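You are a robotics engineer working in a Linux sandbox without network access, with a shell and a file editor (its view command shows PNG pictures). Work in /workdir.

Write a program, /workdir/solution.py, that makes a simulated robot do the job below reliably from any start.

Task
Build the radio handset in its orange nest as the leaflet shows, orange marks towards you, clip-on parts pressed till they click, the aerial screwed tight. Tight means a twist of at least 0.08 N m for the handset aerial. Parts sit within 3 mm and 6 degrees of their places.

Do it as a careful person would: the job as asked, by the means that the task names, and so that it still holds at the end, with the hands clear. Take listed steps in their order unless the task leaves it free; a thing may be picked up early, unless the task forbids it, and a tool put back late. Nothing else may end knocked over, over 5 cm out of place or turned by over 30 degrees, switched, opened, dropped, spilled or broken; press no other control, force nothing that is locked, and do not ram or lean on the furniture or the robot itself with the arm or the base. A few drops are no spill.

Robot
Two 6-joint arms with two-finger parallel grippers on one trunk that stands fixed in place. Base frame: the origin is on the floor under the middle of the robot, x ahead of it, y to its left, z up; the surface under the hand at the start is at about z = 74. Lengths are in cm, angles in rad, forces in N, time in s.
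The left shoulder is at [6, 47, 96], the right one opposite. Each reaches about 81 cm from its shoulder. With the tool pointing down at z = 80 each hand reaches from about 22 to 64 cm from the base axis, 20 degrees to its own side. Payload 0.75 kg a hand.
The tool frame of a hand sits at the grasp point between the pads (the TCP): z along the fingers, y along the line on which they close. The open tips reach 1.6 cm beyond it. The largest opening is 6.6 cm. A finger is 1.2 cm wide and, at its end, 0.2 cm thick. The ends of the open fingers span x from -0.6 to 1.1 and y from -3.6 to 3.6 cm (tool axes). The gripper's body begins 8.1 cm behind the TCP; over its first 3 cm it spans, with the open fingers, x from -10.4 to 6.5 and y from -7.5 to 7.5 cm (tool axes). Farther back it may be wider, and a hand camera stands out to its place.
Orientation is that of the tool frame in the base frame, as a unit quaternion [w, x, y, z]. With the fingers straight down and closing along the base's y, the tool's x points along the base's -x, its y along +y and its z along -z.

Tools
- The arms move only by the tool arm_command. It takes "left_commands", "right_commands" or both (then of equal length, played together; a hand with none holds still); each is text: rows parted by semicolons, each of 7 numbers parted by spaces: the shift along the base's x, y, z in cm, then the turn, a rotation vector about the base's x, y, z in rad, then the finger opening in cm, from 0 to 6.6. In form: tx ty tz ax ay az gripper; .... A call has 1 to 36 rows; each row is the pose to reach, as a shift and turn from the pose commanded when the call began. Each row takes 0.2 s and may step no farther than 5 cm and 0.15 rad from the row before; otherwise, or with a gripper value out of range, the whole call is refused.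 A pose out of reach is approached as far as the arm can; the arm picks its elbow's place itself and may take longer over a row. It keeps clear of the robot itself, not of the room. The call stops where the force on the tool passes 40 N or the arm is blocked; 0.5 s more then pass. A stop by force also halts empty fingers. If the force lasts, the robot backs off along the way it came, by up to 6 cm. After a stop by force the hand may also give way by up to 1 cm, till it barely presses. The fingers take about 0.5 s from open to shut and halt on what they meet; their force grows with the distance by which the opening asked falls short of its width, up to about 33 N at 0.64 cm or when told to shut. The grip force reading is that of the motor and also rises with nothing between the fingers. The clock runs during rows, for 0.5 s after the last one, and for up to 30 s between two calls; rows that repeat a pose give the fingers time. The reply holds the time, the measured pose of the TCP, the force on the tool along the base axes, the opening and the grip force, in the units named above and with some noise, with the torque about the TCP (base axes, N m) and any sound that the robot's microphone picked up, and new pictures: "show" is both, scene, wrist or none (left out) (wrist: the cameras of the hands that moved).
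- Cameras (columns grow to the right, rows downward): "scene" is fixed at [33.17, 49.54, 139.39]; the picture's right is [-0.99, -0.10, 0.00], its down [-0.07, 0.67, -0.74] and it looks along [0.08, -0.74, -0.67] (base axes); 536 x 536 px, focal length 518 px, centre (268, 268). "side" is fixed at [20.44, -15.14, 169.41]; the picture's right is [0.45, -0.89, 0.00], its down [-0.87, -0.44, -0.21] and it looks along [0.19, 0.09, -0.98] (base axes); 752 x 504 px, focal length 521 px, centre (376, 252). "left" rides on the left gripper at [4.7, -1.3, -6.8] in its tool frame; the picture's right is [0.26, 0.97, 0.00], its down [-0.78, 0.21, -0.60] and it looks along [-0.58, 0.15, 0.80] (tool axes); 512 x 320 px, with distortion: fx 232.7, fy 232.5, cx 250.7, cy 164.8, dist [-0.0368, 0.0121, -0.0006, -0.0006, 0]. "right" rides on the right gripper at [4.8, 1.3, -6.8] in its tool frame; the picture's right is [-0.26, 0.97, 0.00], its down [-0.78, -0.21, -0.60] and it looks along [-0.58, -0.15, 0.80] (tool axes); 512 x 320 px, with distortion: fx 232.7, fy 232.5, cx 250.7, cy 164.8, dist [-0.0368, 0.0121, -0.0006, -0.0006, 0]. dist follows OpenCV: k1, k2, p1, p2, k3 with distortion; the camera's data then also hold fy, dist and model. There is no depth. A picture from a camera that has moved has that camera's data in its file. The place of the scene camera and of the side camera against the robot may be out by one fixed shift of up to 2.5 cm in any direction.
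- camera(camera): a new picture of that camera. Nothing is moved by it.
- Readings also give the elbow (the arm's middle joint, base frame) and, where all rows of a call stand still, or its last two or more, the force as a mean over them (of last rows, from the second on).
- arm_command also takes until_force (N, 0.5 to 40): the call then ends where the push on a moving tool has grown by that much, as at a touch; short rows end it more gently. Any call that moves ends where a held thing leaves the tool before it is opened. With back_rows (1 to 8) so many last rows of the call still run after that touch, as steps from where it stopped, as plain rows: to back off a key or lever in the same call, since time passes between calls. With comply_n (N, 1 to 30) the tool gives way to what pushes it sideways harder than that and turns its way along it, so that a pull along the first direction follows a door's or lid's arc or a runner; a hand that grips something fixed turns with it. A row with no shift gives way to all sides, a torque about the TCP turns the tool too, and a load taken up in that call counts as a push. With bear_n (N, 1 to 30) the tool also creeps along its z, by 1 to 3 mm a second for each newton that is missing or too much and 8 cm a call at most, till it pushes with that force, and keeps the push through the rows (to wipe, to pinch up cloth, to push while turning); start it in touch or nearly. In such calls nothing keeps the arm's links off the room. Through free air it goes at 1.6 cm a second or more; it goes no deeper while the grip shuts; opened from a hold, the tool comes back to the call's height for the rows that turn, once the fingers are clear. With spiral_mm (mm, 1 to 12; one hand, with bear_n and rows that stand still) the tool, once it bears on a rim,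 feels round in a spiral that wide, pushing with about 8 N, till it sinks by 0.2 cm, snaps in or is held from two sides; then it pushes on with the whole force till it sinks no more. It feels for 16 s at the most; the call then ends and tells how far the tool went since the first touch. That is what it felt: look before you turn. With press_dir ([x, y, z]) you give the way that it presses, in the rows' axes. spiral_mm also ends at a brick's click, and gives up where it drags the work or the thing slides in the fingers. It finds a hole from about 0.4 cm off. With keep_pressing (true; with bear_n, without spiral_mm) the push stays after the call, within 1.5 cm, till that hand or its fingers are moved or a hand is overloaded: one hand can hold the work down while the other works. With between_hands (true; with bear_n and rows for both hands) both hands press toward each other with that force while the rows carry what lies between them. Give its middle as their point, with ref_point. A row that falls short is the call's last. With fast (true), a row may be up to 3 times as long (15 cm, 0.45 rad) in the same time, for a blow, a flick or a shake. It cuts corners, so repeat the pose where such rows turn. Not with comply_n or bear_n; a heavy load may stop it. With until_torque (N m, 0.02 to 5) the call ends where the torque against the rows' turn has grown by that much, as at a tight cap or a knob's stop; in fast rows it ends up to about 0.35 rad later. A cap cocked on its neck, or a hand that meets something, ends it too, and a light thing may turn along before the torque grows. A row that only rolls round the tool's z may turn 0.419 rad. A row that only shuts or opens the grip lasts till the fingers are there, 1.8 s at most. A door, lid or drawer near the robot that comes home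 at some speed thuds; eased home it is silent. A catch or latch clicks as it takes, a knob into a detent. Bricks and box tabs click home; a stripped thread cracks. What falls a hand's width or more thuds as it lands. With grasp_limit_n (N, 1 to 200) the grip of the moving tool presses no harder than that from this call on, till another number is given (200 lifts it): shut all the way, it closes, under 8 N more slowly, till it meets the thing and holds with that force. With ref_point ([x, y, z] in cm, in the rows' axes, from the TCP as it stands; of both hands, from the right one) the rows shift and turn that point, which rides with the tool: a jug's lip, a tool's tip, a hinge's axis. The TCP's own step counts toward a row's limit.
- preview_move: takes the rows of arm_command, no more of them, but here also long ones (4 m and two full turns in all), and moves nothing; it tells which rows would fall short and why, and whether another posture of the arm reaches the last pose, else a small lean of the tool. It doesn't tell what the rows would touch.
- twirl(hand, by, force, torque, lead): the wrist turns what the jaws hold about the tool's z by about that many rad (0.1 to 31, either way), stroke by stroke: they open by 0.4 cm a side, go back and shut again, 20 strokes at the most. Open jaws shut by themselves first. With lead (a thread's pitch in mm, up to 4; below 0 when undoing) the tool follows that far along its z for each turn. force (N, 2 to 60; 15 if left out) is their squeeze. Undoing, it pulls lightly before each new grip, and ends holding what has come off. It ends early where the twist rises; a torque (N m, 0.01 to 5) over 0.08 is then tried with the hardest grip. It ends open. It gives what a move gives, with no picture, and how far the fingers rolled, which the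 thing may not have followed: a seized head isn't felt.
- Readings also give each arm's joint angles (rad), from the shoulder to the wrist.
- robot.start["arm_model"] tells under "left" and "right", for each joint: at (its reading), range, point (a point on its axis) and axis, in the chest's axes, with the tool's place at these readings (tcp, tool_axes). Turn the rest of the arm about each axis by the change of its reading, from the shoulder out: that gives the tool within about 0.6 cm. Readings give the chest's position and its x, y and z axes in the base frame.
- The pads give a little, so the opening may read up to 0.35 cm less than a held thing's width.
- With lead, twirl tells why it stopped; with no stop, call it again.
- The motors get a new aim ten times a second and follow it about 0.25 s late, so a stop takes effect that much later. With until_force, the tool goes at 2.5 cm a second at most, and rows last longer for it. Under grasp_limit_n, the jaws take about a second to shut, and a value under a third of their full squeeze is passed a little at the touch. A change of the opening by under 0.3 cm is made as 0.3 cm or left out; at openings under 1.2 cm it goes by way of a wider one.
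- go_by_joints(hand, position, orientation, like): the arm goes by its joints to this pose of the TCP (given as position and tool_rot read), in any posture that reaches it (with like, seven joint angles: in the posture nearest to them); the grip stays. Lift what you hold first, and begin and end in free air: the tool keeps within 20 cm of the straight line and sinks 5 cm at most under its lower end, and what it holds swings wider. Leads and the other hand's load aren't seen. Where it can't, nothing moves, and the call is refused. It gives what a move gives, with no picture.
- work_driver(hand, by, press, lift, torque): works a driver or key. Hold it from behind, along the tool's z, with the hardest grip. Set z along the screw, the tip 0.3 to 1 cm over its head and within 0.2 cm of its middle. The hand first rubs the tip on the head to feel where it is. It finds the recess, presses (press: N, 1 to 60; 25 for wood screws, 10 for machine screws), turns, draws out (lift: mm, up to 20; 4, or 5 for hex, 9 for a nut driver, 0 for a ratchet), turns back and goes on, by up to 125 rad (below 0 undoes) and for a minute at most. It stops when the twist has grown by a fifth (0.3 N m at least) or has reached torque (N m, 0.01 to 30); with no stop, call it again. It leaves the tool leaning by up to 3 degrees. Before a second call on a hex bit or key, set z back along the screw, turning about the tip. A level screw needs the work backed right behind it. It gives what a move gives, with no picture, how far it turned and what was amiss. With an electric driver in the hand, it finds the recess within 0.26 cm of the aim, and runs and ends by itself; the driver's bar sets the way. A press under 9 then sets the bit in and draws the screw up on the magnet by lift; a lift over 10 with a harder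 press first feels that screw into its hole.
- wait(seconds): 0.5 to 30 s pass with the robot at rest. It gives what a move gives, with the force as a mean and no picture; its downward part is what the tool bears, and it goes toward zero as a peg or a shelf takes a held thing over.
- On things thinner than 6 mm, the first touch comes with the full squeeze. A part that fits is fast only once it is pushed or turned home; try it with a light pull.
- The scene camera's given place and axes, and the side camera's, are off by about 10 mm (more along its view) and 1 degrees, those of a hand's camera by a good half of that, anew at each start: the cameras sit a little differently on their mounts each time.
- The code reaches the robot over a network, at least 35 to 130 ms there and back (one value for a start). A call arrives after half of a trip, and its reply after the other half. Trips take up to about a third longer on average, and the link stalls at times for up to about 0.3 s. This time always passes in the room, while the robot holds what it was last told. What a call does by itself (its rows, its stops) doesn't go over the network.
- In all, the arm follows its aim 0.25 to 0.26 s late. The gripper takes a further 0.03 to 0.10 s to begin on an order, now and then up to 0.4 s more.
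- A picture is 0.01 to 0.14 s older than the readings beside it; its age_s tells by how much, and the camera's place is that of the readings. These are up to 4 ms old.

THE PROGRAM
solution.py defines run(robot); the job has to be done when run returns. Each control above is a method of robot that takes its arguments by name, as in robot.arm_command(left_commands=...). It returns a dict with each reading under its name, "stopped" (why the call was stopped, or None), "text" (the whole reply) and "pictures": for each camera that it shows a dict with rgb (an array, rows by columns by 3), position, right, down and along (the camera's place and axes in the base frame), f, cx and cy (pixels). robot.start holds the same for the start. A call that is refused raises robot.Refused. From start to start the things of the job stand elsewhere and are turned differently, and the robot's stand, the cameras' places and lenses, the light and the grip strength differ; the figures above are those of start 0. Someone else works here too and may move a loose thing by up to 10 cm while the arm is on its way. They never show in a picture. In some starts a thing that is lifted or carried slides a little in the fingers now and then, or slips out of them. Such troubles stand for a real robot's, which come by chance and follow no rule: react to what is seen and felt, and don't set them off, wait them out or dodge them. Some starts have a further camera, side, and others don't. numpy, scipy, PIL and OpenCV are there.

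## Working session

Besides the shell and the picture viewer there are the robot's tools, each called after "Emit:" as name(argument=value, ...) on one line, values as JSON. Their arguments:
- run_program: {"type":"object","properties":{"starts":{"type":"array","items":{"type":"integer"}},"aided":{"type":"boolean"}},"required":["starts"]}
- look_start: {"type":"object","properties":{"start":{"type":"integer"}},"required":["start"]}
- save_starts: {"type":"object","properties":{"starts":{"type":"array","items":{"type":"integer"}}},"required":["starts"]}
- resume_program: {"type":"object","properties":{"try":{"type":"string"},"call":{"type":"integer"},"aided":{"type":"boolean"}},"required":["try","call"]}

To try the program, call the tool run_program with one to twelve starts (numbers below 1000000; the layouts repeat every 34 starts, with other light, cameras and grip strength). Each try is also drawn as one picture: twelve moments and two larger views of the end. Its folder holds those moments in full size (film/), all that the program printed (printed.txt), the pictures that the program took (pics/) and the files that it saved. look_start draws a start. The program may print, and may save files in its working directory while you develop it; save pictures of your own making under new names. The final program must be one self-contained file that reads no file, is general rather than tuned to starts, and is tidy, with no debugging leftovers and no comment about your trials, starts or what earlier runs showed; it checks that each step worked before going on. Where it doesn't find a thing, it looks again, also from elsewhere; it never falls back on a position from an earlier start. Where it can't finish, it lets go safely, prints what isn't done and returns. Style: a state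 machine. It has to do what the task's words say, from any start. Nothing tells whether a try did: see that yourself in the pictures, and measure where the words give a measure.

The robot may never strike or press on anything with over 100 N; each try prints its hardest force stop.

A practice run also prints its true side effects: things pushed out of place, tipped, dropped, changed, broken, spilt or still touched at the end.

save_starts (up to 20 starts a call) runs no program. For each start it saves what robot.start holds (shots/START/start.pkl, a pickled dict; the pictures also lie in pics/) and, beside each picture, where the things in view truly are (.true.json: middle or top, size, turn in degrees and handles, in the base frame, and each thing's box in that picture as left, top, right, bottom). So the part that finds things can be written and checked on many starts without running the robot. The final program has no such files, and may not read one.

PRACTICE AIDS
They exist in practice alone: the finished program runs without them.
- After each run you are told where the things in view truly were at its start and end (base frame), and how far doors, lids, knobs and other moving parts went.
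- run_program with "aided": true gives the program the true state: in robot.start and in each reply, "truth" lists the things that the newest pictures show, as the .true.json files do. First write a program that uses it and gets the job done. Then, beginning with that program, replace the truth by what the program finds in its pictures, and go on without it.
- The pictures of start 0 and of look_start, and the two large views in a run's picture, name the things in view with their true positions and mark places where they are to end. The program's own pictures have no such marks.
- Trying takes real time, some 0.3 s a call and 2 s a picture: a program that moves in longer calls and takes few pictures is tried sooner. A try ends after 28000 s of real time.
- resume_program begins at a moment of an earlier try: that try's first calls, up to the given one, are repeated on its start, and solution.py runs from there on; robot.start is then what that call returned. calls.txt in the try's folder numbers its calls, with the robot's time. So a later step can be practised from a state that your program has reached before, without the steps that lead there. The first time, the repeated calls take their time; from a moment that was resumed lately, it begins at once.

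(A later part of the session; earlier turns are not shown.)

```bash
cd /workdir; cat src/00_head.py src/10_geom.py src/20_parts.py
```

```text
"""Builds the radio handset in its nest. Lengths are in cm, angles in rad, forces in N."""

from dataclasses import dataclass, field
from functools import cached_property
from itertools import product

import cv2
import numpy as np
from scipy.spatial import ConvexHull
from scipy.spatial.transform import Rotation

PAINTS = ['plain', 'dark', 'light', 'orange', 'yellow', 'green', 'blue', 'red', 'screw']
PIXEL_ORIGIN = 0.5
# ---------------------------------------------------------------- geometry

X, Y, Z = np.eye(3)


def turn(vector):
    """Rotation matrix of a rotation vector."""
    return cv2.Rodrigues(np.asarray(vector, float))[0]


def rotvec(matrix):
    return Rotation.from_matrix(matrix).as_rotvec()


def frame(rotation=np.eye(3), place=(0, 0, 0)):
    out = np.eye(4)
    out[:3, :3], out[:3, 3] = rotation, place
    return out


def shift(x=0.0, y=0.0, z=0.0):
    return frame(place=(x, y, z))


def inverse(pose):
    back = pose[:3, :3].T
    return frame(back, -back @ pose[:3, 3])


def apply(pose, points):
    return np.asarray(points, float) @ pose[:3, :3].T + pose[:3, 3]


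def squared_up(matrix):
    u, _, v = np.linalg.svd(matrix)
    return u @ v


def unit(vector):
    return vector / (np.linalg.norm(vector, axis=-1, keepdims=True) + 1e-12)


def nudge(pose, step):
    """The pose after a turn and a shift, both in its own axes."""
    return pose @ frame(turn(step[:3]), step[3:])


def gap(pose, other):
    """The step that nudges pose to other."""
    between = inverse(pose) @ other
    return np.r_[rotvec(between[:3, :3]), between[:3, 3]]


def carried(local):
    """How a thing at this pose on a carrier is nudged as the carrier is."""
    back = local[:3, :3].T
    return np.block([[back, np.zeros((3, 3))], [back @ np.cross(np.eye(3), local[:3, 3]).T, back]])


def angle_between(a, b):
    return float(np.arccos(np.clip(unit(a) @ unit(b), -1, 1)))


def aligning(a, b):
    """The least rotation that takes direction a to direction b."""
    return turn(unit(np.cross(a, b)) * angle_between(a, b))


def spun(pose, angle, about):
    """The pose after a turn about the upright line through a point."""
    rotation = turn(angle * Z)
    return frame(rotation, about - rotation @ about) @ pose


def heading(pose):
    return float(np.arctan2(pose[1, 0], pose[0, 0]))


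def wrapped(angle):
    return (angle + np.pi) % (2 * np.pi) - np.pi


class Shape:
    """A rigid thing as convex solids, which hide, and as points on edges, which are matched."""

    SPACING = 0.16

    def __init__(self):
        self.solids, self.corners, self.rows, self.dots = [], [], [], []

    def edge(self, a, b, one, other, paint, crease=1.0):
        """An edge between faces with the normals one and other; crease 0 shows only as an outline."""
        a, b = np.asarray(a, float), np.asarray(b, float)
        count = max(1, int(round(np.linalg.norm(b - a) / self.SPACING)))
        for k in (np.arange(count) + 0.5) / count:
            self.rows.append(np.r_[a + k * (b - a), unit(b - a), one, other, crease, PAINTS.index(paint)])

    def solid(self, corners):
        corners = np.asarray(corners, float)
        self.corners.append(corners)
        self.solids.append(np.unique(ConvexHull(corners).equations.round(6), axis=0))
        return self

    def box(self, xs, ys, zs, paint, crease=1.0, hollow=False):
        """A solid box, or the edges of a hollow that is open at the top."""
        spans = np.array([sorted(xs), sorted(ys), sorted(zs)], float)
        faces = np.array([(1, -1), (1, -1), (1, 1)] if hollow else [(-1, 1)] * 3)
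        if not hollow:
            self.solid(list(product(*spans)))
        for along, i, j in product(range(3), (0, 1), (0, 1)) if paint else ():
            first, second = (along + 1) % 3, (along + 2) % 3
            a, b, one, other = np.zeros((4, 3))
            a[along], b[along] = spans[along]
            a[first] = b[first] = spans[first, i]
            a[second] = b[second] = spans[second, j]
            one[first], other[second] = faces[first, i], faces[second, j]
            self.edge(a, b, one, other, paint, crease)
        return self

    def outline(self, xs, ys, zs, paint):
        """The edges of a box that hides nothing."""
        self.box(xs, ys, zs, paint)
        del self.solids[-1], self.corners[-1]
        return self

    def lathe(self, x, y, profile, paint, crease=1.0):
        """A convex turned solid about an upright axis; the profile lists (radius, height) from below."""
        profile = np.array(profile, float)
        sides = 32 if profile[:, 0].max() > 0.45 else 16
        around = np.arange(sides + 1) * 2 * np.pi / sides
        spoke = np.c_[np.cos(around), np.sin(around), 0 * around]
        middle = unit(spoke[:-1] + spoke[1:])
        base = np.array([x, y, 0.0])
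        self.solid([base + r * s + z * Z for r, z in profile for s in spoke[:-1:sides // 16]])
        slopes = [(0, -1), *unit(np.diff(profile, axis=0)[:, ::-1] * [1, -1]), (0, 1)]
        for k, (r, z) in enumerate(profile):
            below, above = slopes[k], slopes[k + 1]
            for s in range(sides):
                normal = above[0] * middle[s] + above[1] * Z
                self.rows.append(np.r_[base + r * middle[s] + z * Z, np.cross(Z, middle[s]),
                                       below[0] * middle[s] + below[1] * Z, normal, crease, PAINTS.index(paint)])
                if k + 1 < len(profile):
                    self.edge(base + r * spoke[s] + z * Z, base + profile[k + 1, 0] * spoke[s] + profile[k + 1, 1] * Z,
                              above[0] * middle[s - 1] + above[1] * Z, normal, paint, 0.0)
        return self

    def patch(self, outline, normal, paint):
        """A flat mark or the mouth of a hole."""
        outline = np.asarray(outline, float)
        for a, b in zip(outline, np.roll(outline, -1, axis=0)):
            outward = unit(np.cross(b - a, normal))
            self.edge(a, b, normal, outward * np.sign(outward @ (a - outline.mean(axis=0))), paint, -1.0)
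        return self

    def disc(self, x, y, z, radius, paint, normal=Z):
        around = np.linspace(0, 2 * np.pi, max(12, int(32 * radius)), endpoint=False)
        radius /= np.cos(np.pi / len(around))
        return self.patch(np.c_[x + radius * np.cos(around), y + radius * np.sin(around), z + 0 * around], normal, paint)

    def dot(self, paint, normal, *points):
        """Places on the surface that have this paint."""
        self.dots += [np.r_[point, normal, PAINTS.index(paint)] for point in points]
        return self

    def rim(self, x, y, half_x, half_y, thickness, zs, paint, crease=1.0):
        """Four walls round an opening of these half sizes."""
        for k in (-1, 1):
            self.box((x + k * half_x, x + k * (half_x + thickness)),
                     (y - half_y - thickness, y + half_y + thickness), zs, paint, crease)
            self.box((x - half_x, x + half_x), (y + k * half_y, y + k * (half_y + thickness)), zs, paint, crease)
        return self

    def add(self, other, pose=np.eye(4)):
        rows = np.array(other.rows).reshape(-1, 14)
        rows[:, :12] = (rows[:, :12].reshape(-1, 3) @ pose[:3, :3].T).reshape(-1, 12)
        rows[:, :3] += pose[:3, 3]
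        self.rows = [*self.rows, *rows]
        self.corners += [apply(pose, c) for c in other.corners]
        self.solids += [planes @ inverse(pose) for planes in other.solids]
        return self

    @cached_property
    def table(self):
        return np.array(self.rows).reshape(-1, 14)

    @cached_property
    def hull(self):
        corners = np.vstack(self.corners)
        return corners[ConvexHull(corners).vertices]

    @cached_property
    def centre(self):
        return (self.hull.min(axis=0) + self.hull.max(axis=0)) / 2

    def holds(self, points, grow=0.0):
        """Which of the points lie inside the solids, grown by so much."""
        inside = np.zeros(points.shape[:-1], bool)
        for corners, planes in zip(self.corners, self.solids):
            near = ((points > corners.min(axis=0) - grow) & (points < corners.max(axis=0) + grow)).all(axis=-1)
            inside[near] |= (points[near] @ planes[:, :3].T + planes[:, 3] < grow).all(axis=1)
        return inside

    def hides(self, eye, points, grow=-0.012):
        """Which of the points the solids, grown by so much, hide from the eye."""
        if not self.solids:
            return np.zeros(len(points), bool)
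        planes = np.vstack(self.solids).astype(np.float32)
        starts = np.cumsum([0] + [len(s) for s in self.solids[:-1]])
        height = (planes[:, :3] @ eye + planes[:, 3] - grow).astype(np.float32)[:, None]
        rate = planes[:, :3] @ (points - eye).T.astype(np.float32)
        crossing = -height / np.where(np.abs(rate) < 1e-9, np.float32(1e-9), rate)
        enter = np.maximum.reduceat(np.where(rate <= -1e-9, crossing, np.float32(0)), starts)
        leave = np.minimum.reduceat(np.where(rate > -1e-9, crossing, np.float32(1)), starts)
        return (enter < leave).any(axis=0)
# ---------------------------------------------------------------- the kit
# A part's own axes: x to the user's right, -y towards the user, z up from its underside.

NEST_TOP, CASE_FLOOR, CASE_TOP, BOARD_TOP, COVER_TOP, SHAFT_TOP = 0.5, 0.32, 1.1, 1.18, 3.18, 2.6
STICK_X, STUD, LENS_PIN, BUTTON_PIN, SOCKET = 4.2, (0, 1.5), (-1.3, -1.4), (1.1, -1.3), (0, 1.1)
UPRIGHT, ON_SIDE, ON_EDGE, UPSIDE_DOWN = np.eye(3), turn(np.pi / 2 * X), turn(np.pi / 2 * Y), turn(np.pi * X)
ROUND = 24


def nest_shape():
    shape = Shape().box((-9.15, 9.15), (-4.35, 4.35), (0, NEST_TOP), 'orange')
    fence = (NEST_TOP, NEST_TOP + 0.27)
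    for i in (-1, 1):
        shape.box((i * 7.05, i * 7.44), (-3.35, 3.35), fence, 'plain', 0.6)
        for j in (-1, 1):
            shape.box((i * 4.56, i * 7.05), (j * 2.95, j * 3.35), fence, 'plain', 0.6)
            shape.disc(i * 8.51, j * 3.7, NEST_TOP, 0.28, 'screw')
    return shape.dot('orange', Z, *product((-8, 0, 8), (-2, 2), [NEST_TOP]))


def marked(shape, half, low, high):
    outline = [(-half, -2.91, low), (half, -2.91, low), (half, -2.91, high), (-half, -2.91, high)]
    return shape.patch(outline, -Y, 'orange').dot('orange', -Y, *product((-1, 0, 1), [-2.91], [(low + high) / 2]))


def case_shape():
    floor, top = CASE_FLOOR, CASE_TOP
    shape = Shape().outline((-7, 7), (-2.9, 2.9), (0, top), 'dark').box((-4.72, 4.72), (-2.9, 2.9), (0, floor), None)
    shape.box((-4.72, 4.72), (-2.63, 2.63), (floor, top), 'plain', hollow=True)
    shape.rim(0, 0, 2.45, 1.34, 0.22, (floor, floor + 0.27), 'plain', 0.6)
    for k in (-1, 1):
        shape.box((k * 4.72, k * 7), (-2.9, 2.9), (0, top), None).box((-4.72, 4.72), (k * 2.63, k * 2.9), (floor, top), None)
        shape.box((k * 6.5, k * 6.66), (-2.56, 2.56), (top, top + 0.34), 'plain')
        shape.lathe(k * 5.62, 1.1, [(0.29, top), (0.29, top + 0.33)], 'light')
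        shape.dot('light', Z, (k * 5.62, 1.1, top + 0.33)).dot('dark', Z, (k * 5.62, -1.1, top), (k * 3.7, 0, floor))
    return marked(shape.dot('dark', Y, *product((-1, 0, 1), [2.9], [0.7])), 2.02, 0.38, 1.06)


def battery_shape():
    shape = Shape().box((-2.34, 2.06), (-1.25, 1.25), (0.07, 1.66), 'orange', 0.5)
    terminals = Shape().lathe(-0.85, 0.62, [(0.35, 2.03), (0.35, 2.4)], 'plain').lathe(-0.85, -0.62, [(0.27, 2.03), (0.27, 2.4)], 'plain')
    shape.add(terminals, frame(ON_EDGE)).dot('orange', Z, *product((-2, 1.7), (-0.9, 0.9), [1.67]))
    return shape.dot('orange', -X, *product([-2.4], (-0.62, 0.62), [0.85])).dot('orange', -Z, (0, 0, 0.03)).dot(
        'orange', Y, (0, 1.27, 0.85)).dot('orange', -Y, (0, -1.27, 0.85))


def board_shape():
    top = BOARD_TOP
    shape = Shape().box((-6.4, 6.4), (-2.3, 2.3), (top - 0.16, top), 'green')
    for k, paint in ((-1, 'blue'), (1, 'yellow')):
        shape.rim(k * STICK_X, 0, 1.365, 1.365, 0.195, (top, top + 0.29), paint)
        shape.box((k * 4.84, k * 6.4), (-2.25, 2.25), (0, top - 0.16), 'plain')
        shape.dot(paint, Z, *product((k * STICK_X - 1.45, k * STICK_X + 1.45), (-1.45, 1.45), [top + 0.27]))
    shape.rim(*SOCKET, 0.675, 0.42, 0.22, (top, top + 0.33), 'dark')
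    shape.lathe(*BUTTON_PIN, [(0.3, top), (0.3, top + 0.28)], 'dark')
    return shape.dot('green', Z, *product((-STICK_X, -1.8, 1.8, STICK_X), (-0.5, 0.5), [top]))


def crystal_shape():
    return Shape().box((-0.63, 0.63), (-0.38, 0.38), (0.02, 1.38), 'plain')


def stick_shape(paint):
    shape = Shape().box((-1.29, 1.29), (-1.29, 1.29), (0, 1.26), paint, 0.6).lathe(0, 0, [(0.93, 1.26), (0.5, 1.94)], 'dark', 0.5)
    shape.lathe(0, 0, [(0.46, 1.94), (0.46, SHAFT_TOP)], 'plain', 0.5).lathe(0, 0, [(0.3, SHAFT_TOP), (0.3, 3.06)], 'plain', 0.5)
    for out in (X, Y, -X, -Y):
        shape.dot(paint, out, 1.3 * out + 0.6 * Z).dot('dark', unit(out + 0.5 * Z), 0.73 * out + 1.6 * Z)
    return shape.dot(paint, -Z, (0, 0, 0))


def cover_shape():
    top = COVER_TOP
    shape = Shape().box((-7, 7), (-2.9, 2.9), (0, top), 'plain')
    for x, y, radius in ((-STICK_X, 0, 1.075), (STICK_X, 0, 1.075), (*BUTTON_PIN, 0.7)):
        shape.disc(x, y, top, radius, 'dark').dot('dark', Z, (x, y, top))
    shape.lathe(*LENS_PIN, [(0.29, top), (0.29, top + 0.3)], 'dark').lathe(*STUD, [(0.2, top), (0.2, top + 0.8)], 'plain')
    shape.dot('light', Z, (-1.1, 1.3, top), (1.3, 1.4, top), (-6.2, 0, top), (6.2, 0, top))
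    return marked(shape, 1.78, 0.04, 0.66)


def knob_shape(profile, paint, bore):
    radius, height = profile[0][0], profile[-1][1]
    shape = Shape().lathe(0, 0, profile, paint, 0).disc(0, 0, 0, bore, 'dark', -Z)
    for out in (X, Y, -X, -Y):
        shape.dot(paint, out, radius * out + 0.4 * height * Z)
        shape.dot(paint, Z, 0.1 * out + height * Z).dot('dark', -Z, 0.1 * out)
    return shape


def aerial_shape():
    shape = Shape().lathe(0, 0, [(0.97, 0), (0.97, 1.92), (0.28, 2.62)], 'dark', 0)
    shape.lathe(0, 0, [(0.28, 2.62), (0.28, 8.14)], 'dark', 0).lathe(0, 0, [(0.39, 8.14), (0.39, 8.85)], 'dark', 0)
    for out in (X, Y, -X, -Y):
        shape.dot('dark', out, 0.95 * out + Z, 0.28 * out + 5 * Z, 0.37 * out + 8.5 * Z)
    return shape.dot('dark', Z, 8.95 * Z)


@dataclass
class Hold:
    """Two opposite faces to pinch: the axis that joins them, the box between them, and points to pinch at."""
    axis: int
    spans: tuple
    points: list
    cost: float = 0.0
    squeeze: float = 200.0


class Body:
    """A rigid thing, with its pose on its carrier: the floor (None), the nest or a hand."""

    def __init__(self, name, shape):
        self.name, self.shape = name, shape
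        self.carrier = self.local = None

    @property
    def known(self):
        return self.local is not None

    @property
    def pose(self):
        return self.local if self.carrier is None else self.carrier.pose @ self.local

    @property
    def middle(self):
        return apply(self.pose, self.shape.centre)

    def correct(self, step):
        if self.known:
            self.local = nudge(self.local, step)

    def resting(self, rotation, place):
        """The pose with this rotation in which the thing stands on a point."""
        offset = rotation @ self.shape.centre
        offset[2] = (self.shape.hull @ rotation[2]).min()
        return frame(rotation, place - offset)


class Part(Body):
    """A part of the kit. It meets its host from entry above its seat on, and looks alike in so many turns."""

    def __init__(self, name, shape, host, seat, entry, symmetry, rests, holds, joint='clip'):
        super().__init__(name, shape)
        self.host, self.seat, self.entry, self.symmetry, self.rests, self.holds = host, seat, entry, symmetry, rests, holds
        self.joint = joint
        self.fitted = False


def kit():
    """The parts in the leaflet's order."""
    ledge = NEST_TOP + CASE_TOP
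    deck, roof = ledge + BOARD_TOP, ledge + COVER_TOP
    tumbling = (UPRIGHT, ON_SIDE, UPSIDE_DOWN)

    def along(xs, z):
        return [(x, 0, z) for x in xs]

    def round_hold(radius, low, high, cost=0.0, x=0.0, y=0.0):
        return Hold(1, ((x - 0.25, x + 0.25), (y - radius, y + radius), (low, high)),
                    [(x, y, z) for z in np.linspace(low, high, int((high - low) / 0.35) + 2)[1:-1]], cost)

    def stick(paint, x):
        return Part(f'{paint} stick', stick_shape(paint), 'board', shift(x, 0, deck), 0.4, 4, (ON_SIDE, UPRIGHT),
                    [Hold(1, ((-1.3, 1.3), (-1.3, 1.3), (0, 1.25)), along((0,), 0.6) + along((-0.5, 0, 0.5), 0.9))])

    def cap(paint, x):
        return Part(f'{paint} cap', knob_shape([(0.88, 0), (0.88, 1.13), (0.76, 1.36)], paint, 0.35), f'{paint} stick',
                    shift(x, 0, deck + SHAFT_TOP), 0.55, ROUND, tumbling, [round_hold(0.9, 0, 1.2)])

    return [
        Part('case', case_shape(), 'nest', shift(0, 0, NEST_TOP), 0.3, 1, (UPRIGHT,),
             [Hold(1, ((-7, 7), (-2.9, 2.9), (0, CASE_TOP)), along((-3, -1.5, 0, 1.5, 3), 0.6))], 'loose'),
        Part('battery', battery_shape(), 'case', shift(0, 0, NEST_TOP + CASE_FLOOR + 0.05), 0.3, 1, tumbling,
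             [Hold(1, ((-2.4, 2.0), (-1.3, 1.3), (0.1, 1.6)), along((-1, 0, 1), 0.9)),
              Hold(0, ((-2.4, 2.4), (-1.0, 1.0), (0.5, 1.2)), along((0,), 0.85), 3.0),
              Hold(2, ((-2.4, 2.0), (-1.2, 1.2), (0, 1.7)), along((0,), 0.85), 1.0)], 'loose'),
        Part('board', board_shape(), 'case', shift(0, 0, ledge), 0.4, 1, (UPRIGHT,),
             [Hold(1, ((-6.4, 6.4), (-2.3, 2.3), (0.85, 1.4)), along((-3, -1.5, 0, 1.5, 3), 1.13))]),
        Part('crystal', crystal_shape(), 'board', shift(*SOCKET, deck), 0.4, 2, (ON_SIDE, UPRIGHT, ON_EDGE),
             [Hold(0, ((-0.65, 0.65), (-0.4, 0.4), (0, 1.4)), along((0,), 0.7) + along((0,), 1.0)),
              Hold(1, ((-0.65, 0.65), (-0.4, 0.4), (0, 1.4)), along((0,), 0.7) + along((0,), 1.0)),
              Hold(2, ((-0.65, 0.65), (-0.4, 0.4), (0, 1.4)), along((0,), 0.7))]),
        Part('button', knob_shape([(0.585, 0), (0.585, 2.26), (0.43, 2.48)], 'green', 0.38), 'board', shift(*BUTTON_PIN, deck),
             0.4, ROUND, (ON_SIDE, UPRIGHT, UPSIDE_DOWN), [round_hold(0.6, 0, 2.2)]),
        stick('blue', -STICK_X), stick('yellow', STICK_X),
        Part('cover', cover_shape(), 'board', shift(0, 0, ledge), 0.4, 1, (UPRIGHT,),
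             [Hold(1, ((-7, 7), (-2.9, 2.9), (0, COVER_TOP)), along((-5, -3, -1.5, 0, 1.5, 3, 5), 2.0), 0.0, 11.0)]),
        Part('aerial', aerial_shape(), 'cover', shift(*STUD, roof), 0.8, ROUND, (UPRIGHT, ON_SIDE),
             [round_hold(0.95, 0, 1.95), round_hold(0.28, 3.2, 5.0, 3.0)], 'thread'),
        Part('lens', knob_shape([(0.585, 0), (0.585, 0.85), (0.48, 1.13), (0.2, 1.33)], 'red', 0.35), 'cover', shift(*LENS_PIN, roof),
             0.4, ROUND, tumbling, [round_hold(0.6, 0, 1.0)]),
        cap('blue', -STICK_X), cap('yellow', STICK_X)]
```

```bash
cd /workdir; cat src/30_vision.py src/35_hand.py src/40_arm.py
```

```text
# ---------------------------------------------------------------- matching shapes to pictures

# What rises across an outline towards the inside of a thing of each paint, as weights of red, green and blue.
RISES = np.array([(0, 0, 0), (-.33, -.33, -.33), (.33, .33, .33), (1, -.2, -.8), (.55, .45, -1), (-.8, 1, -.2),
                  (-.65, -.35, 1), (1, -.6, -.4), (-.8, .1, 1)], np.float32)
# The middle and half width of the hues from orange to red, in degrees.
HUES = ((21, 11), (47, 12), (140, 35), (220, 25), (354, 13))
FARTHEST = 40


class View:
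    """One picture, white-balanced, with its lens."""

    def __init__(self, picture):
        rgb = np.asarray(picture['rgb'], np.float32)
        coarse = cv2.resize(rgb, None, fx=0.125, fy=0.125, interpolation=cv2.INTER_AREA).reshape(-1, 3)
        grey = coarse[np.ptp(coarse, axis=1) < 0.3 * coarse.max(axis=1)]
        grey = grey if len(grey) > 50 else coarse
        bright = grey[grey.sum(axis=1) >= np.percentile(grey.sum(axis=1), 70)]
        self.rgb = rgb / np.maximum(np.median(bright, axis=0), 1).astype(np.float32)
        self.size = np.array(rgb.shape[1::-1])
        self.focal = np.array([picture['f'], picture.get('fy', picture['f'])], float)
        self.middle = np.array([picture['cx'], picture['cy']], float) - PIXEL_ORIGIN
        self.lens = np.array(picture.get('dist', np.zeros(5)), float)
        self.told = frame(squared_up(np.array([picture[k] for k in ('right', 'down', 'along')], float).T),
                          picture['position'])
        self.blocked = np.zeros(rgb.shape[:2], np.uint8)

    def project(self, points):
        """Pixels of points that are given in the camera's axes."""
        flat = points[..., :2] / np.maximum(points[..., 2:], 0.3)
        x, y = flat[..., 0], flat[..., 1]
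        k1, k2, p1, p2 = self.lens[:4]
        r2 = np.minimum(x * x + y * y, 3.0)
        scale = 1 + r2 * (k1 + r2 * k2)
        bent = np.stack([x * scale + 2 * p1 * x * y + p2 * (r2 + 2 * x * x),
                         y * scale + 2 * p2 * x * y + p1 * (r2 + 2 * y * y)], -1)
        return bent * self.focal + self.middle

    def rays(self, pixels):
        matrix = np.array([[self.focal[0], 0, self.middle[0]], [0, self.focal[1], self.middle[1]], [0, 0, 1]])
        flat = cv2.undistortPoints(np.asarray(pixels, float).reshape(-1, 1, 2), matrix, self.lens).reshape(-1, 2)
        return np.c_[flat, np.ones(len(flat))]

    def on_level(self, pixels, z):
        """Where the rays through these pixels meet the level z."""
        rays = self.rays(pixels) @ self.pose[:3, :3].T
        return self.pose[:3, 3] + rays * ((z - self.pose[2, 3]) / np.minimum(rays[:, 2:], -1e-3))

    def shows(self, pixels, border=3):
        inside = ((pixels >= border) & (pixels <= self.size - 1 - border)).all(axis=-1)
        spots = np.clip(np.round(pixels), 0, self.size - 1).astype(int)
        return inside & (self.blocked[spots[..., 1], spots[..., 0]] == 0)

    def sample(self, pixels, image=None):
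        pixels = np.asarray(pixels, np.float32)
        flat = pixels.reshape(len(pixels), -1, 2)
        out = cv2.remap(self.rgb if image is None else image, flat, None, cv2.INTER_LINEAR, borderMode=cv2.BORDER_REPLICATE)
        return out.reshape(pixels.shape[:-1] + out.shape[2:])

    @cached_property
    def paints(self):
        """For each pixel and paint, how well the one suits the other (0 to 1)."""
        soft = cv2.GaussianBlur(self.rgb, (0, 0), 0.8)
        hue, value = cv2.cvtColor(soft, cv2.COLOR_RGB2HSV)[..., 0], soft.max(axis=2)
        vivid = np.clip((np.ptp(soft, axis=2) / (value + 0.1) - 0.17) / 0.18, 0, 1)
        greys = [np.clip(level / 0.2, 0, 1) * (1 - vivid) for level in (0.62 - value, value - 0.42)]
        tints = [np.clip(1.5 - np.abs((hue - middle + 180) % 360 - 180) / width, 0, 1) * vivid for middle, width in HUES]
        return np.stack([1 - vivid, *greys, *tints], -1)

    @cached_property
    def slopes(self):
        """The gradient against the local brightness, with a border: its products xx, xy, yy, and what it is for each paint."""
        soft = cv2.GaussianBlur(self.rgb, (0, 0), 1.2)
        level = cv2.GaussianBlur(self.rgb.max(axis=2), (0, 0), 3)[..., None] + 0.15
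        dx, dy = (cv2.copyMakeBorder(cv2.Sobel(soft, cv2.CV_32F, *d, scale=0.125) / level, *[FARTHEST] * 4, cv2.BORDER_CONSTANT)
                  for d in ((1, 0), (0, 1)))
        third = np.full(3, 1 / 3, np.float32)
        return ((dx * dx) @ third, (dx * dy) @ third, (dy * dy) @ third), (dx @ RISES.T, dy @ RISES.T)

    @cached_property
    def hidden(self):
        return np.pad(self.blocked > 0, FARTHEST, constant_values=True)


@dataclass
class Edges:
    """The edge points of a shape that a view should show."""
    index: np.ndarray
    points: np.ndarray
    pixels: np.ndarray
    normals: np.ndarray
    paints: np.ndarray
    weights: np.ndarray


@dataclass
class Match:
    """A shape's pose in the camera's axes, the share and number of edge points that agree, and their information."""
    pose: np.ndarray
    share: float = 0.0
    count: float = 0.0
    information: np.ndarray = field(default_factory=lambda: np.zeros((6, 6)))


def visible_edges(view, shape, pose, screens=(), most=700):
    """screens are other (shape, pose) that may stand in front."""
    table, eye = shape.table, inverse(pose)[:3, 3]
    sight = unit(eye - table[:, :3])
    one, other = (sight * table[:, 6:9]).sum(axis=1), (sight * table[:, 9:12]).sum(axis=1)
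    crease = table[:, 12]
    outline = ((one > 0) != (other > 0)) & (crease >= 0)
    keep = outline | ((crease > 0) & (one > 0.05) & (other > 0.05)) | ((crease < 0) & (one > 0.15))
    keep &= np.abs((sight * table[:, 3:6]).sum(axis=1)) < 0.95
    seen = apply(pose, table[:, :3])
    index = np.flatnonzero(keep & (seen[:, 2] > 2) & view.shows(view.project(seen)))
    index = index[::1 + len(index) // (3 * most)]
    index = index[~shape.hides(eye, table[index, :3] + 0.02 * sight[index])]
    for screen, place in screens:
        back = inverse(place)
        index = index[~screen.hides(back[:3, 3], apply(back, seen[index]), grow=0.1)]
    index = index[::1 + len(index) // most]
    rows, seen = table[index], seen[index]
    pixels = view.project(seen)
    along = view.project(seen + 0.01 * rows[:, 3:6] @ pose[:3, :3].T) - pixels
    normals = unit(along[:, ::-1] * [1, -1])
    outward = np.where(crease[index, None] < 0, rows[:, 9:12], rows[:, 6:9] + rows[:, 9:12])
    normals *= np.sign(((view.project(seen + 0.01 * outward @ pose[:3, :3].T) - pixels) * normals).sum(axis=1, keepdims=True))
    bounding = outline[index] | (crease[index] < 0)
    return Edges(index, rows[:, :3], pixels, normals, rows[:, 13].astype(int) * bounding,
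                 np.where(bounding, 1.0, 0.5 * crease[index]))


def edge_strength(plain, rise, paints):
    """How well a gradient along the outward normal, of this size and this rise of the paint, suits an edge."""
    return np.where(paints[:, None] > 0, np.maximum(0.3 * plain - rise, 0), plain)


def edge_offsets(view, edges, reach):
    """How far along its normal each edge truly lies, and how clear it is (0 to 1)."""
    step = 0.5 if reach < 4 else 1.0
    across = np.arange(-np.ceil(reach / step) * step - 1.5, np.ceil(reach / step) * step + 1.51, step)
    normals = edges.normals[:, None, None]
    spots = (edges.pixels[:, None, None] + across[None, :, None, None] * normals
             + np.array([-1.5, -0.5, 0.5, 1.5])[None, None, :, None] * normals[..., ::-1] * [1, -1])
    colours = view.sample(spots).mean(axis=2)
    span = int(round(2 / step))
    level = colours.max(axis=2).mean(axis=1)[:, None, None] + 0.15
    slope = (colours[:, span:] - colours[:, :-span]) / level
    strength = edge_strength(np.linalg.norm(slope, axis=2) / np.sqrt(3), (slope @ RISES[edges.paints, :, None])[..., 0], edges.paints)
    before, here, after = strength[:, :-2], strength[:, 1:-1], strength[:, 2:]
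    places = across[span // 2 + 1:-span // 2 - 1]
    peaks = np.where((here >= before) & (here > after), here, 0)
    best = (np.sqrt(peaks) * np.exp(-0.5 * (places / reach) ** 2)).argmax(axis=1)
    pick = np.arange(len(best)), best
    bend = np.minimum(before[pick] - 2 * here[pick] + after[pick], -1e-6)
    offsets = places[best] + step * np.clip(0.5 * (before[pick] - after[pick]) / bend, -0.5, 0.5)
    clear = np.clip((peaks[pick] - 0.025) / 0.07, 0, 1)
    return offsets, clear * view.shows(edges.pixels + offsets[:, None] * edges.normals, 2)


def edge_jacobian(view, edges, pose):
    """How each edge moves along its normal as the pose is nudged."""
    seen = apply(pose, edges.points)
    scaled = edges.normals * view.focal / seen[:, 2:]
    pull = np.c_[scaled, -(scaled * seen[:, :2]).sum(axis=1) / seen[:, 2]] @ pose[:3, :3]
    return np.c_[np.cross(edges.points, pull), pull]


def firmness(pose, axes, turns, shifts, about=(0, 0, 0)):
    """Information that holds a pose within these spreads, along axes (given like the pose), about a point of its own."""
    own = pose[:3, :3].T @ axes
    mix = np.zeros((6, 6))
    mix[:3, :3] = mix[3:, 3:] = own.T
    mix[3:, :3] = own.T @ np.cross(np.eye(3), np.asarray(about, float)).T
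    return mix.T @ np.diag(1 / np.square(np.r_[np.broadcast_to(turns, 3), np.broadcast_to(shifts, 3)])) @ mix


def refine(view, shape, pose, prior, firm, screens=(), reaches=(6, 4, 2.5, 1.5, 1.5)):
    """Moves the pose till the shape's edges lie on the picture's, held towards the prior by firm."""
    match = Match(pose)
    for reach in reaches:
        edges = visible_edges(view, shape, pose, screens)
        if len(edges.index) < 8:
            return Match(pose)
        offsets, clear = edge_offsets(view, edges, reach)
        jacobian = edge_jacobian(view, edges, pose)
        pulled, step = gap(pose, prior), np.zeros(6)
        spread = 0.5 + 0.2 * reach
        for width in (1.5 * reach, reach, max(0.6 * reach, 1.0)):
            left = offsets - jacobian @ step
            weights = clear * edges.weights / (1 + (2 * left / width) ** 2) ** 2 / spread ** 2
            information = jacobian.T @ (jacobian * weights[:, None])
            step = np.linalg.solve(information + firm, jacobian.T @ (weights * offsets) + firm @ pulled)
        pose = nudge(pose, step)
        agree = (edges.weights * clear * np.exp(-0.5 * ((offsets - jacobian @ step) / 0.7) ** 2)).sum()
        match = Match(pose, agree / edges.weights.sum(), agree, information)
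    return match


def slide_search(view, shape, pose, radius, screens=()):
    """The best fit among sideways shifts by up to radius pixels, as (score, pose)."""
    edges = visible_edges(view, shape, pose, screens, most=130)
    if len(edges.index) < 8:
        return 0.0, pose
    radius = int(min(radius, FARTHEST))
    step = 2 if radius < 20 else 3
    span = np.arange(-(radius // step) * step, radius + 1, step)
    moves = np.stack(np.meshgrid(span, span), -1).reshape(-1, 2)
    strides = [1, view.hidden.shape[1]]
    cells = ((np.round(edges.pixels).astype(int) + FARTHEST) @ strides)[:, None] + moves @ strides
    (xx, xy, yy), (dx, dy) = view.slopes
    x, y = edges.normals.T.astype(np.float32)[..., None]
    plain = np.sqrt(np.abs(x * x * xx.take(cells) + 2 * x * y * xy.take(cells) + y * y * yy.take(cells)))
    painted = cells * len(RISES) + edges.paints[:, None]
    strength = np.tanh(edge_strength(plain, x * dx.take(painted) + y * dy.take(painted), edges.paints) / 0.05)
    scores = edges.weights @ np.where(view.hidden.take(cells), 0.2, strength) / edges.weights.sum()
    best = (scores - 0.04 * (moves ** 2).sum(axis=1) / radius ** 2).argmax()
    middle = apply(pose, edges.points).mean(axis=0)
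    ray = view.rays(view.project(middle) + moves[best])[0]
    return scores[best], shift(*(ray * middle[2] - middle)) @ pose


def paint_agreement(view, shape, pose, screens=()):
    """How well the shape's paints are seen where they should be (0 to 1); None where none is in view."""
    dots, eye = np.array(shape.dots).reshape(-1, 7), inverse(pose)[:3, 3]
    sight, seen = unit(eye - dots[:, :3]), apply(pose, dots[:, :3])
    shown = ((sight * dots[:, 3:6]).sum(axis=1) > 0.2) & view.shows(view.project(seen))
    shown &= ~shape.hides(eye, dots[:, :3] + 0.05 * dots[:, 3:6])
    for screen, place in screens:
        back = inverse(place)
        shown &= ~screen.hides(back[:3, 3], apply(back, seen))
    if not shown.any():
        return None
    columns, rows = np.round(view.project(seen[shown])).astype(int).T
    paints = dots[shown, 6].astype(int)
    suits = view.paints[rows, columns, paints]
    return np.mean([suits[paints == paint].mean() for paint in np.unique(paints)])
# ---------------------------------------------------------------- the gripper

TIP = 1.6
PAD_X = 0.34
# Sections of a finger: z, then its span along x and, from the pad outwards, along y.
FINGER = np.array([(TIP, -0.154, 0.833, 0.0, 0.162), (-0.9, -1.019, 1.343, 0.232, 1.245), (-2.2, -1.6, 1.6, 0.25, 1.85),
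                   (-5.5, -3.4, 1.6, 0.25, 2.0)])
KNUCKLE = np.array([(-3.0, -1.0, 1.8, 0.6, 3.4), (-5.5, -3.0, 2.0, 0.6, 4.0)])


def section(row, width, side):
    z, x0, x1, y0, y1 = row
    return np.array([(x0, y0, z), (x1, y0, z), (x1, y1, z), (x0, y1, z)]) * [1, side, 1] + side * width / 2 * Y


def finger_shape(width):
    """The outlines of the fingers' ends."""
    shape = Shape()
    for side in (-1, 1):
        tip, root = (section(row, width, side) for row in FINGER[:2])
        shape.solid(np.vstack([tip, root]))
        normals = unit(np.cross(tip - root, np.roll(root, -1, axis=0) - root))
        normals *= np.sign((normals * (root - shape.corners[-1].mean(axis=0))).sum(axis=1, keepdims=True))
        for k in range(4):
            shape.edge(tip[k], root[k], normals[k - 1], normals[k], 'dark', 0)
            shape.edge(tip[k], tip[(k + 1) % 4], normals[k], Z, 'dark', 0)
    return shape


def block_fingers(view, mount, width):
    """Marks the pixels that the fingers cover."""
    for side, rows in product((-1, 1), (FINGER[:2], FINGER[1:3], FINGER[2:], KNUCKLE)):
        corners = np.vstack([section(row, width, side) for row in rows])
        pixels = view.project(apply(inverse(mount), corners))
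        cv2.fillConvexPoly(view.blocked, cv2.convexHull(np.round(pixels).astype(np.int32)), 1)
    view.blocked = cv2.dilate(view.blocked, cv2.getStructuringElement(cv2.MORPH_ELLIPSE, (7, 7)))


def find_mount(view, told, width):
    """Where the camera truly sits on the gripper, from the fingers in its picture."""
    shape, prior = finger_shape(width), inverse(told)
    firm = firmness(prior, np.eye(3), 0.006, [0.35, 0.35, 0.7], about=told[:3, 3])
    starts = sorted((slide_search(view, shape, shift(z=z) @ prior, 28) for z in np.arange(-1.6, 1.7, 0.4)), key=lambda s: -s[0])
    match = max((refine(view, shape, pose, prior, firm) for _, pose in starts[:3]), key=lambda m: m.share)
    return inverse(match.pose), match.share
# ---------------------------------------------------------------- the arms

SIDES = {'left': 1, 'right': -1}
UPPER_ARM, FOREARM, HAND = np.array([5.955, 0, 30.0]), 30.0, 19.97
CRANK = np.arctan2(UPPER_ARM[0], UPPER_ARM[2])
LOWEST = np.array([-2.9, -1.7, CRANK + 0.27, -2.9, 0.25, -2.93])
HIGHEST = np.array([2.9, 1.15, 2.9, 2.9, 2.08, 2.93])
DOWN = np.diag([-1.0, 1.0, -1.0])
WIDEST = 6.6

# The joints are springs (N m per rad) that sag under the arm's weight and stick within a band (rad).
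STIFFNESS = np.array([90.0, 225.0, 215.0, 48.0, 78.0, 20.0])
SAG_BY_TOOL = np.array([0, 0.15, 0.10, 0.35, 0.35, 0]) * 1e-3
SAG_BY_WRIST = np.array([0, 0.26, 0.23, 0, 0, 0]) * 1e-3
BAND = np.array([4.3, 2.5, 8.0, 1.5, 1.5, 3.5]) * 1e-3
BAND_BY_SAG = np.array([0, 0.5, 0, 0, 0, 0])


class Setback(Exception):
    """A step did not work out; the message says how."""


def spins(axis, angles):
    """Rotations about the y (1) or z (2) axis."""
    out = np.zeros(np.shape(angles) + (3, 3))
    a, b = (axis + 1) % 3, (axis + 2) % 3
    out[..., axis, axis] = 1
    out[..., a, a] = out[..., b, b] = np.cos(angles)
    out[..., b, a] = np.sin(angles)
    out[..., a, b] = -out[..., b, a]
    return out


class Linkage:
    """The geometry of one arm: waist, shoulder, elbow, forearm roll, wrist pitch, wrist roll."""

    def __init__(self, side, chest):
        self.shoulder = np.asarray(chest, float) + [6.0, 47.0 * SIDES[side], 0]
        self.signs = np.where([1, 0, 0, 1, 0, 1], -SIDES[side], 1)

    def chain(self, joints):
        """The tool's pose, and a point on and the direction of each joint's axis."""
        rotation, place, points, axes = np.eye(3), self.shoulder, [], []
        links = (0 * Z, UPPER_ARM, 0 * Z, FOREARM * Z, 0 * Z, HAND * Z)
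        for axis, sign, angle, link in zip((2, 1, 1, 2, 1, 2), self.signs, joints, links):
            rotation = rotation @ spins(axis, sign * angle)
            points.append(place)
            axes.append(sign * rotation[:, axis])
            place = place + rotation @ link
        return frame(rotation, place), np.array(points), np.array(axes)

    def tool(self, joints):
        return self.chain(joints)[0]

    def jacobian(self, joints, point=None):
        """How the tool turns, and how a point on it shifts, for each joint (base axes)."""
        tool, points, axes = self.chain(joints)
        return np.c_[axes, np.cross(axes, (tool[:3, 3] if point is None else point) - points)].T

    def solve(self, poses):
        """Joint angles for one tool pose or many; out of reach, the elbow comes out straight."""
        wrist = poses[..., :3, 3] - HAND * poses[..., :3, 2] - self.shoulder
        upper = np.linalg.norm(UPPER_ARM)
        bend = np.arccos(np.clip(((wrist ** 2).sum(axis=-1) - upper ** 2 - FOREARM ** 2) / (2 * upper * FOREARM), -1, 1))
        waist = np.arctan2(wrist[..., 1], wrist[..., 0])
        lean = (np.arctan2(np.hypot(wrist[..., 0], wrist[..., 1]), wrist[..., 2])
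                - np.arctan2(FOREARM * np.sin(bend), upper + FOREARM * np.cos(bend)))
        rest = np.swapaxes(spins(2, waist) @ spins(1, lean + bend), -1, -2) @ poses[..., :3, :3]
        return self.signs * np.stack([waist, lean - CRANK, bend + CRANK, np.arctan2(rest[..., 1, 2], rest[..., 0, 2]),
                                      np.arccos(np.clip(rest[..., 2, 2], -1, 1)),
                                      np.arctan2(rest[..., 2, 1], -rest[..., 2, 0])], -1)

    def sag(self, joints):
        tool, points, axes = self.chain(joints)
        return (SAG_BY_TOOL * np.cross(tool[:3, 3] - points, axes)[:, 2]
                + SAG_BY_WRIST * np.cross(points[4] - points, axes)[:, 2])


class Arm:
    """Moves one arm in the joint angles that its motors read, making up for sag and friction."""

    def __init__(self, robot, side):
        self.robot, self.side = robot, side
        self.linkage = Linkage(side, robot.start['chest position'])
        self.bias, self.lean = np.zeros(6), np.zeros(6)
        self.aim, self.opening = None, WIDEST
        self.sounds, self.lost = [], True
        self.read(robot.start)

    def read(self, reply):
        self.reply = reply
        joints = np.delete(reply[self.side + '_joint angles'], 2)
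        missing = reply[self.side + '_position'] - self.linkage.tool(joints)[:3, 3]
        self.joints = joints + np.linalg.pinv(self.linkage.jacobian(joints)[3:]) @ missing
        self.width = reply[self.side + '_width']
        self.force = np.array(reply.get(self.side + '_mean force', reply[self.side + '_wrist_force']), float)
        if reply.get('heard'):
            self.sounds.append(str(reply['heard']))

    def regain(self):
        """Makes the commanded pose known again; for free air only."""
        aim = np.clip(self.joints - self.linkage.sag(self.joints), LOWEST - 0.1, HIGHEST + 0.1)
        pose = self.linkage.tool(aim)
        self.read(self.robot.go_by_joints(hand=self.side, position=pose[:3, 3].tolist(),
                                          orientation=np.roll(Rotation.from_matrix(pose[:3, :3]).as_quat(), 1).tolist(),
                                          like=np.insert(aim, 2, 0).tolist()))
        self.aim, self.bias, self.lean, self.lost = aim, np.zeros(6), np.zeros(6), False

    def aim_for(self, joints, lean):
        sag = self.linkage.sag(joints)
        return joints - sag - self.bias + lean * (BAND + BAND_BY_SAG * np.abs(sag))

    def send(self, aims, openings=None, **options):
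        """Commands these joint angles, a row each, or more rows where the step is too long for one."""
        rows, before = [], self.aim
        for aim, opening in zip(aims, np.broadcast_to(self.opening if openings is None else openings, len(aims))):
            step = np.linalg.norm(gap(self.linkage.tool(before), self.linkage.tool(aim)).reshape(2, 3), axis=1)
            count = int(max(step / [0.145, 4.8])) + 1
            rows += [(before + (aim - before) * k / count, opening) for k in range(1, count + 1)]
            before = aim
        while rows:
            now, rows = rows[:36], rows[36:]
            origin = self.linkage.tool(self.aim)
            poses = [self.linkage.tool(aim) for aim, _ in now]
            text = ';'.join(' '.join(f'{number:.5f}' for number in (*(pose - origin)[:3, 3],
                                                                    *rotvec(pose[:3, :3] @ origin[:3, :3].T), opening))
                            for pose, (_, opening) in zip(poses, now))
            self.read(self.robot.arm_command(**{self.side + '_commands': text}, **({} if rows else options)))
            self.aim, self.opening = now[-1]
            if self.reply['stopped']:
                self.aim, self.lost = self.joints, True
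                if 'until_torque' in options and 'torque' in self.reply['stopped']:
                    return
                raise Setback(f'the {self.side} arm was stopped: {self.reply["stopped"]}')

    def follow(self, path, openings=None, **options):
        """Goes through these joint angles, leaning on each joint the way that it has to go."""
        aims, before = [], self.joints
        for joints in path:
            self.lean = np.clip(self.lean + (joints - before) / 0.001, -1, 1)
            aims.append(self.aim_for(joints, self.lean))
            before = joints
        self.send(aims, openings, **options)

    def give(self, joints, force, point=None, torque=(0, 0, 0)):
        """By how much the joints yield when the tool pushes with this force at a point."""
        return self.linkage.jacobian(joints, point).T @ np.r_[torque, np.asarray(force) / 100] / STIFFNESS
```

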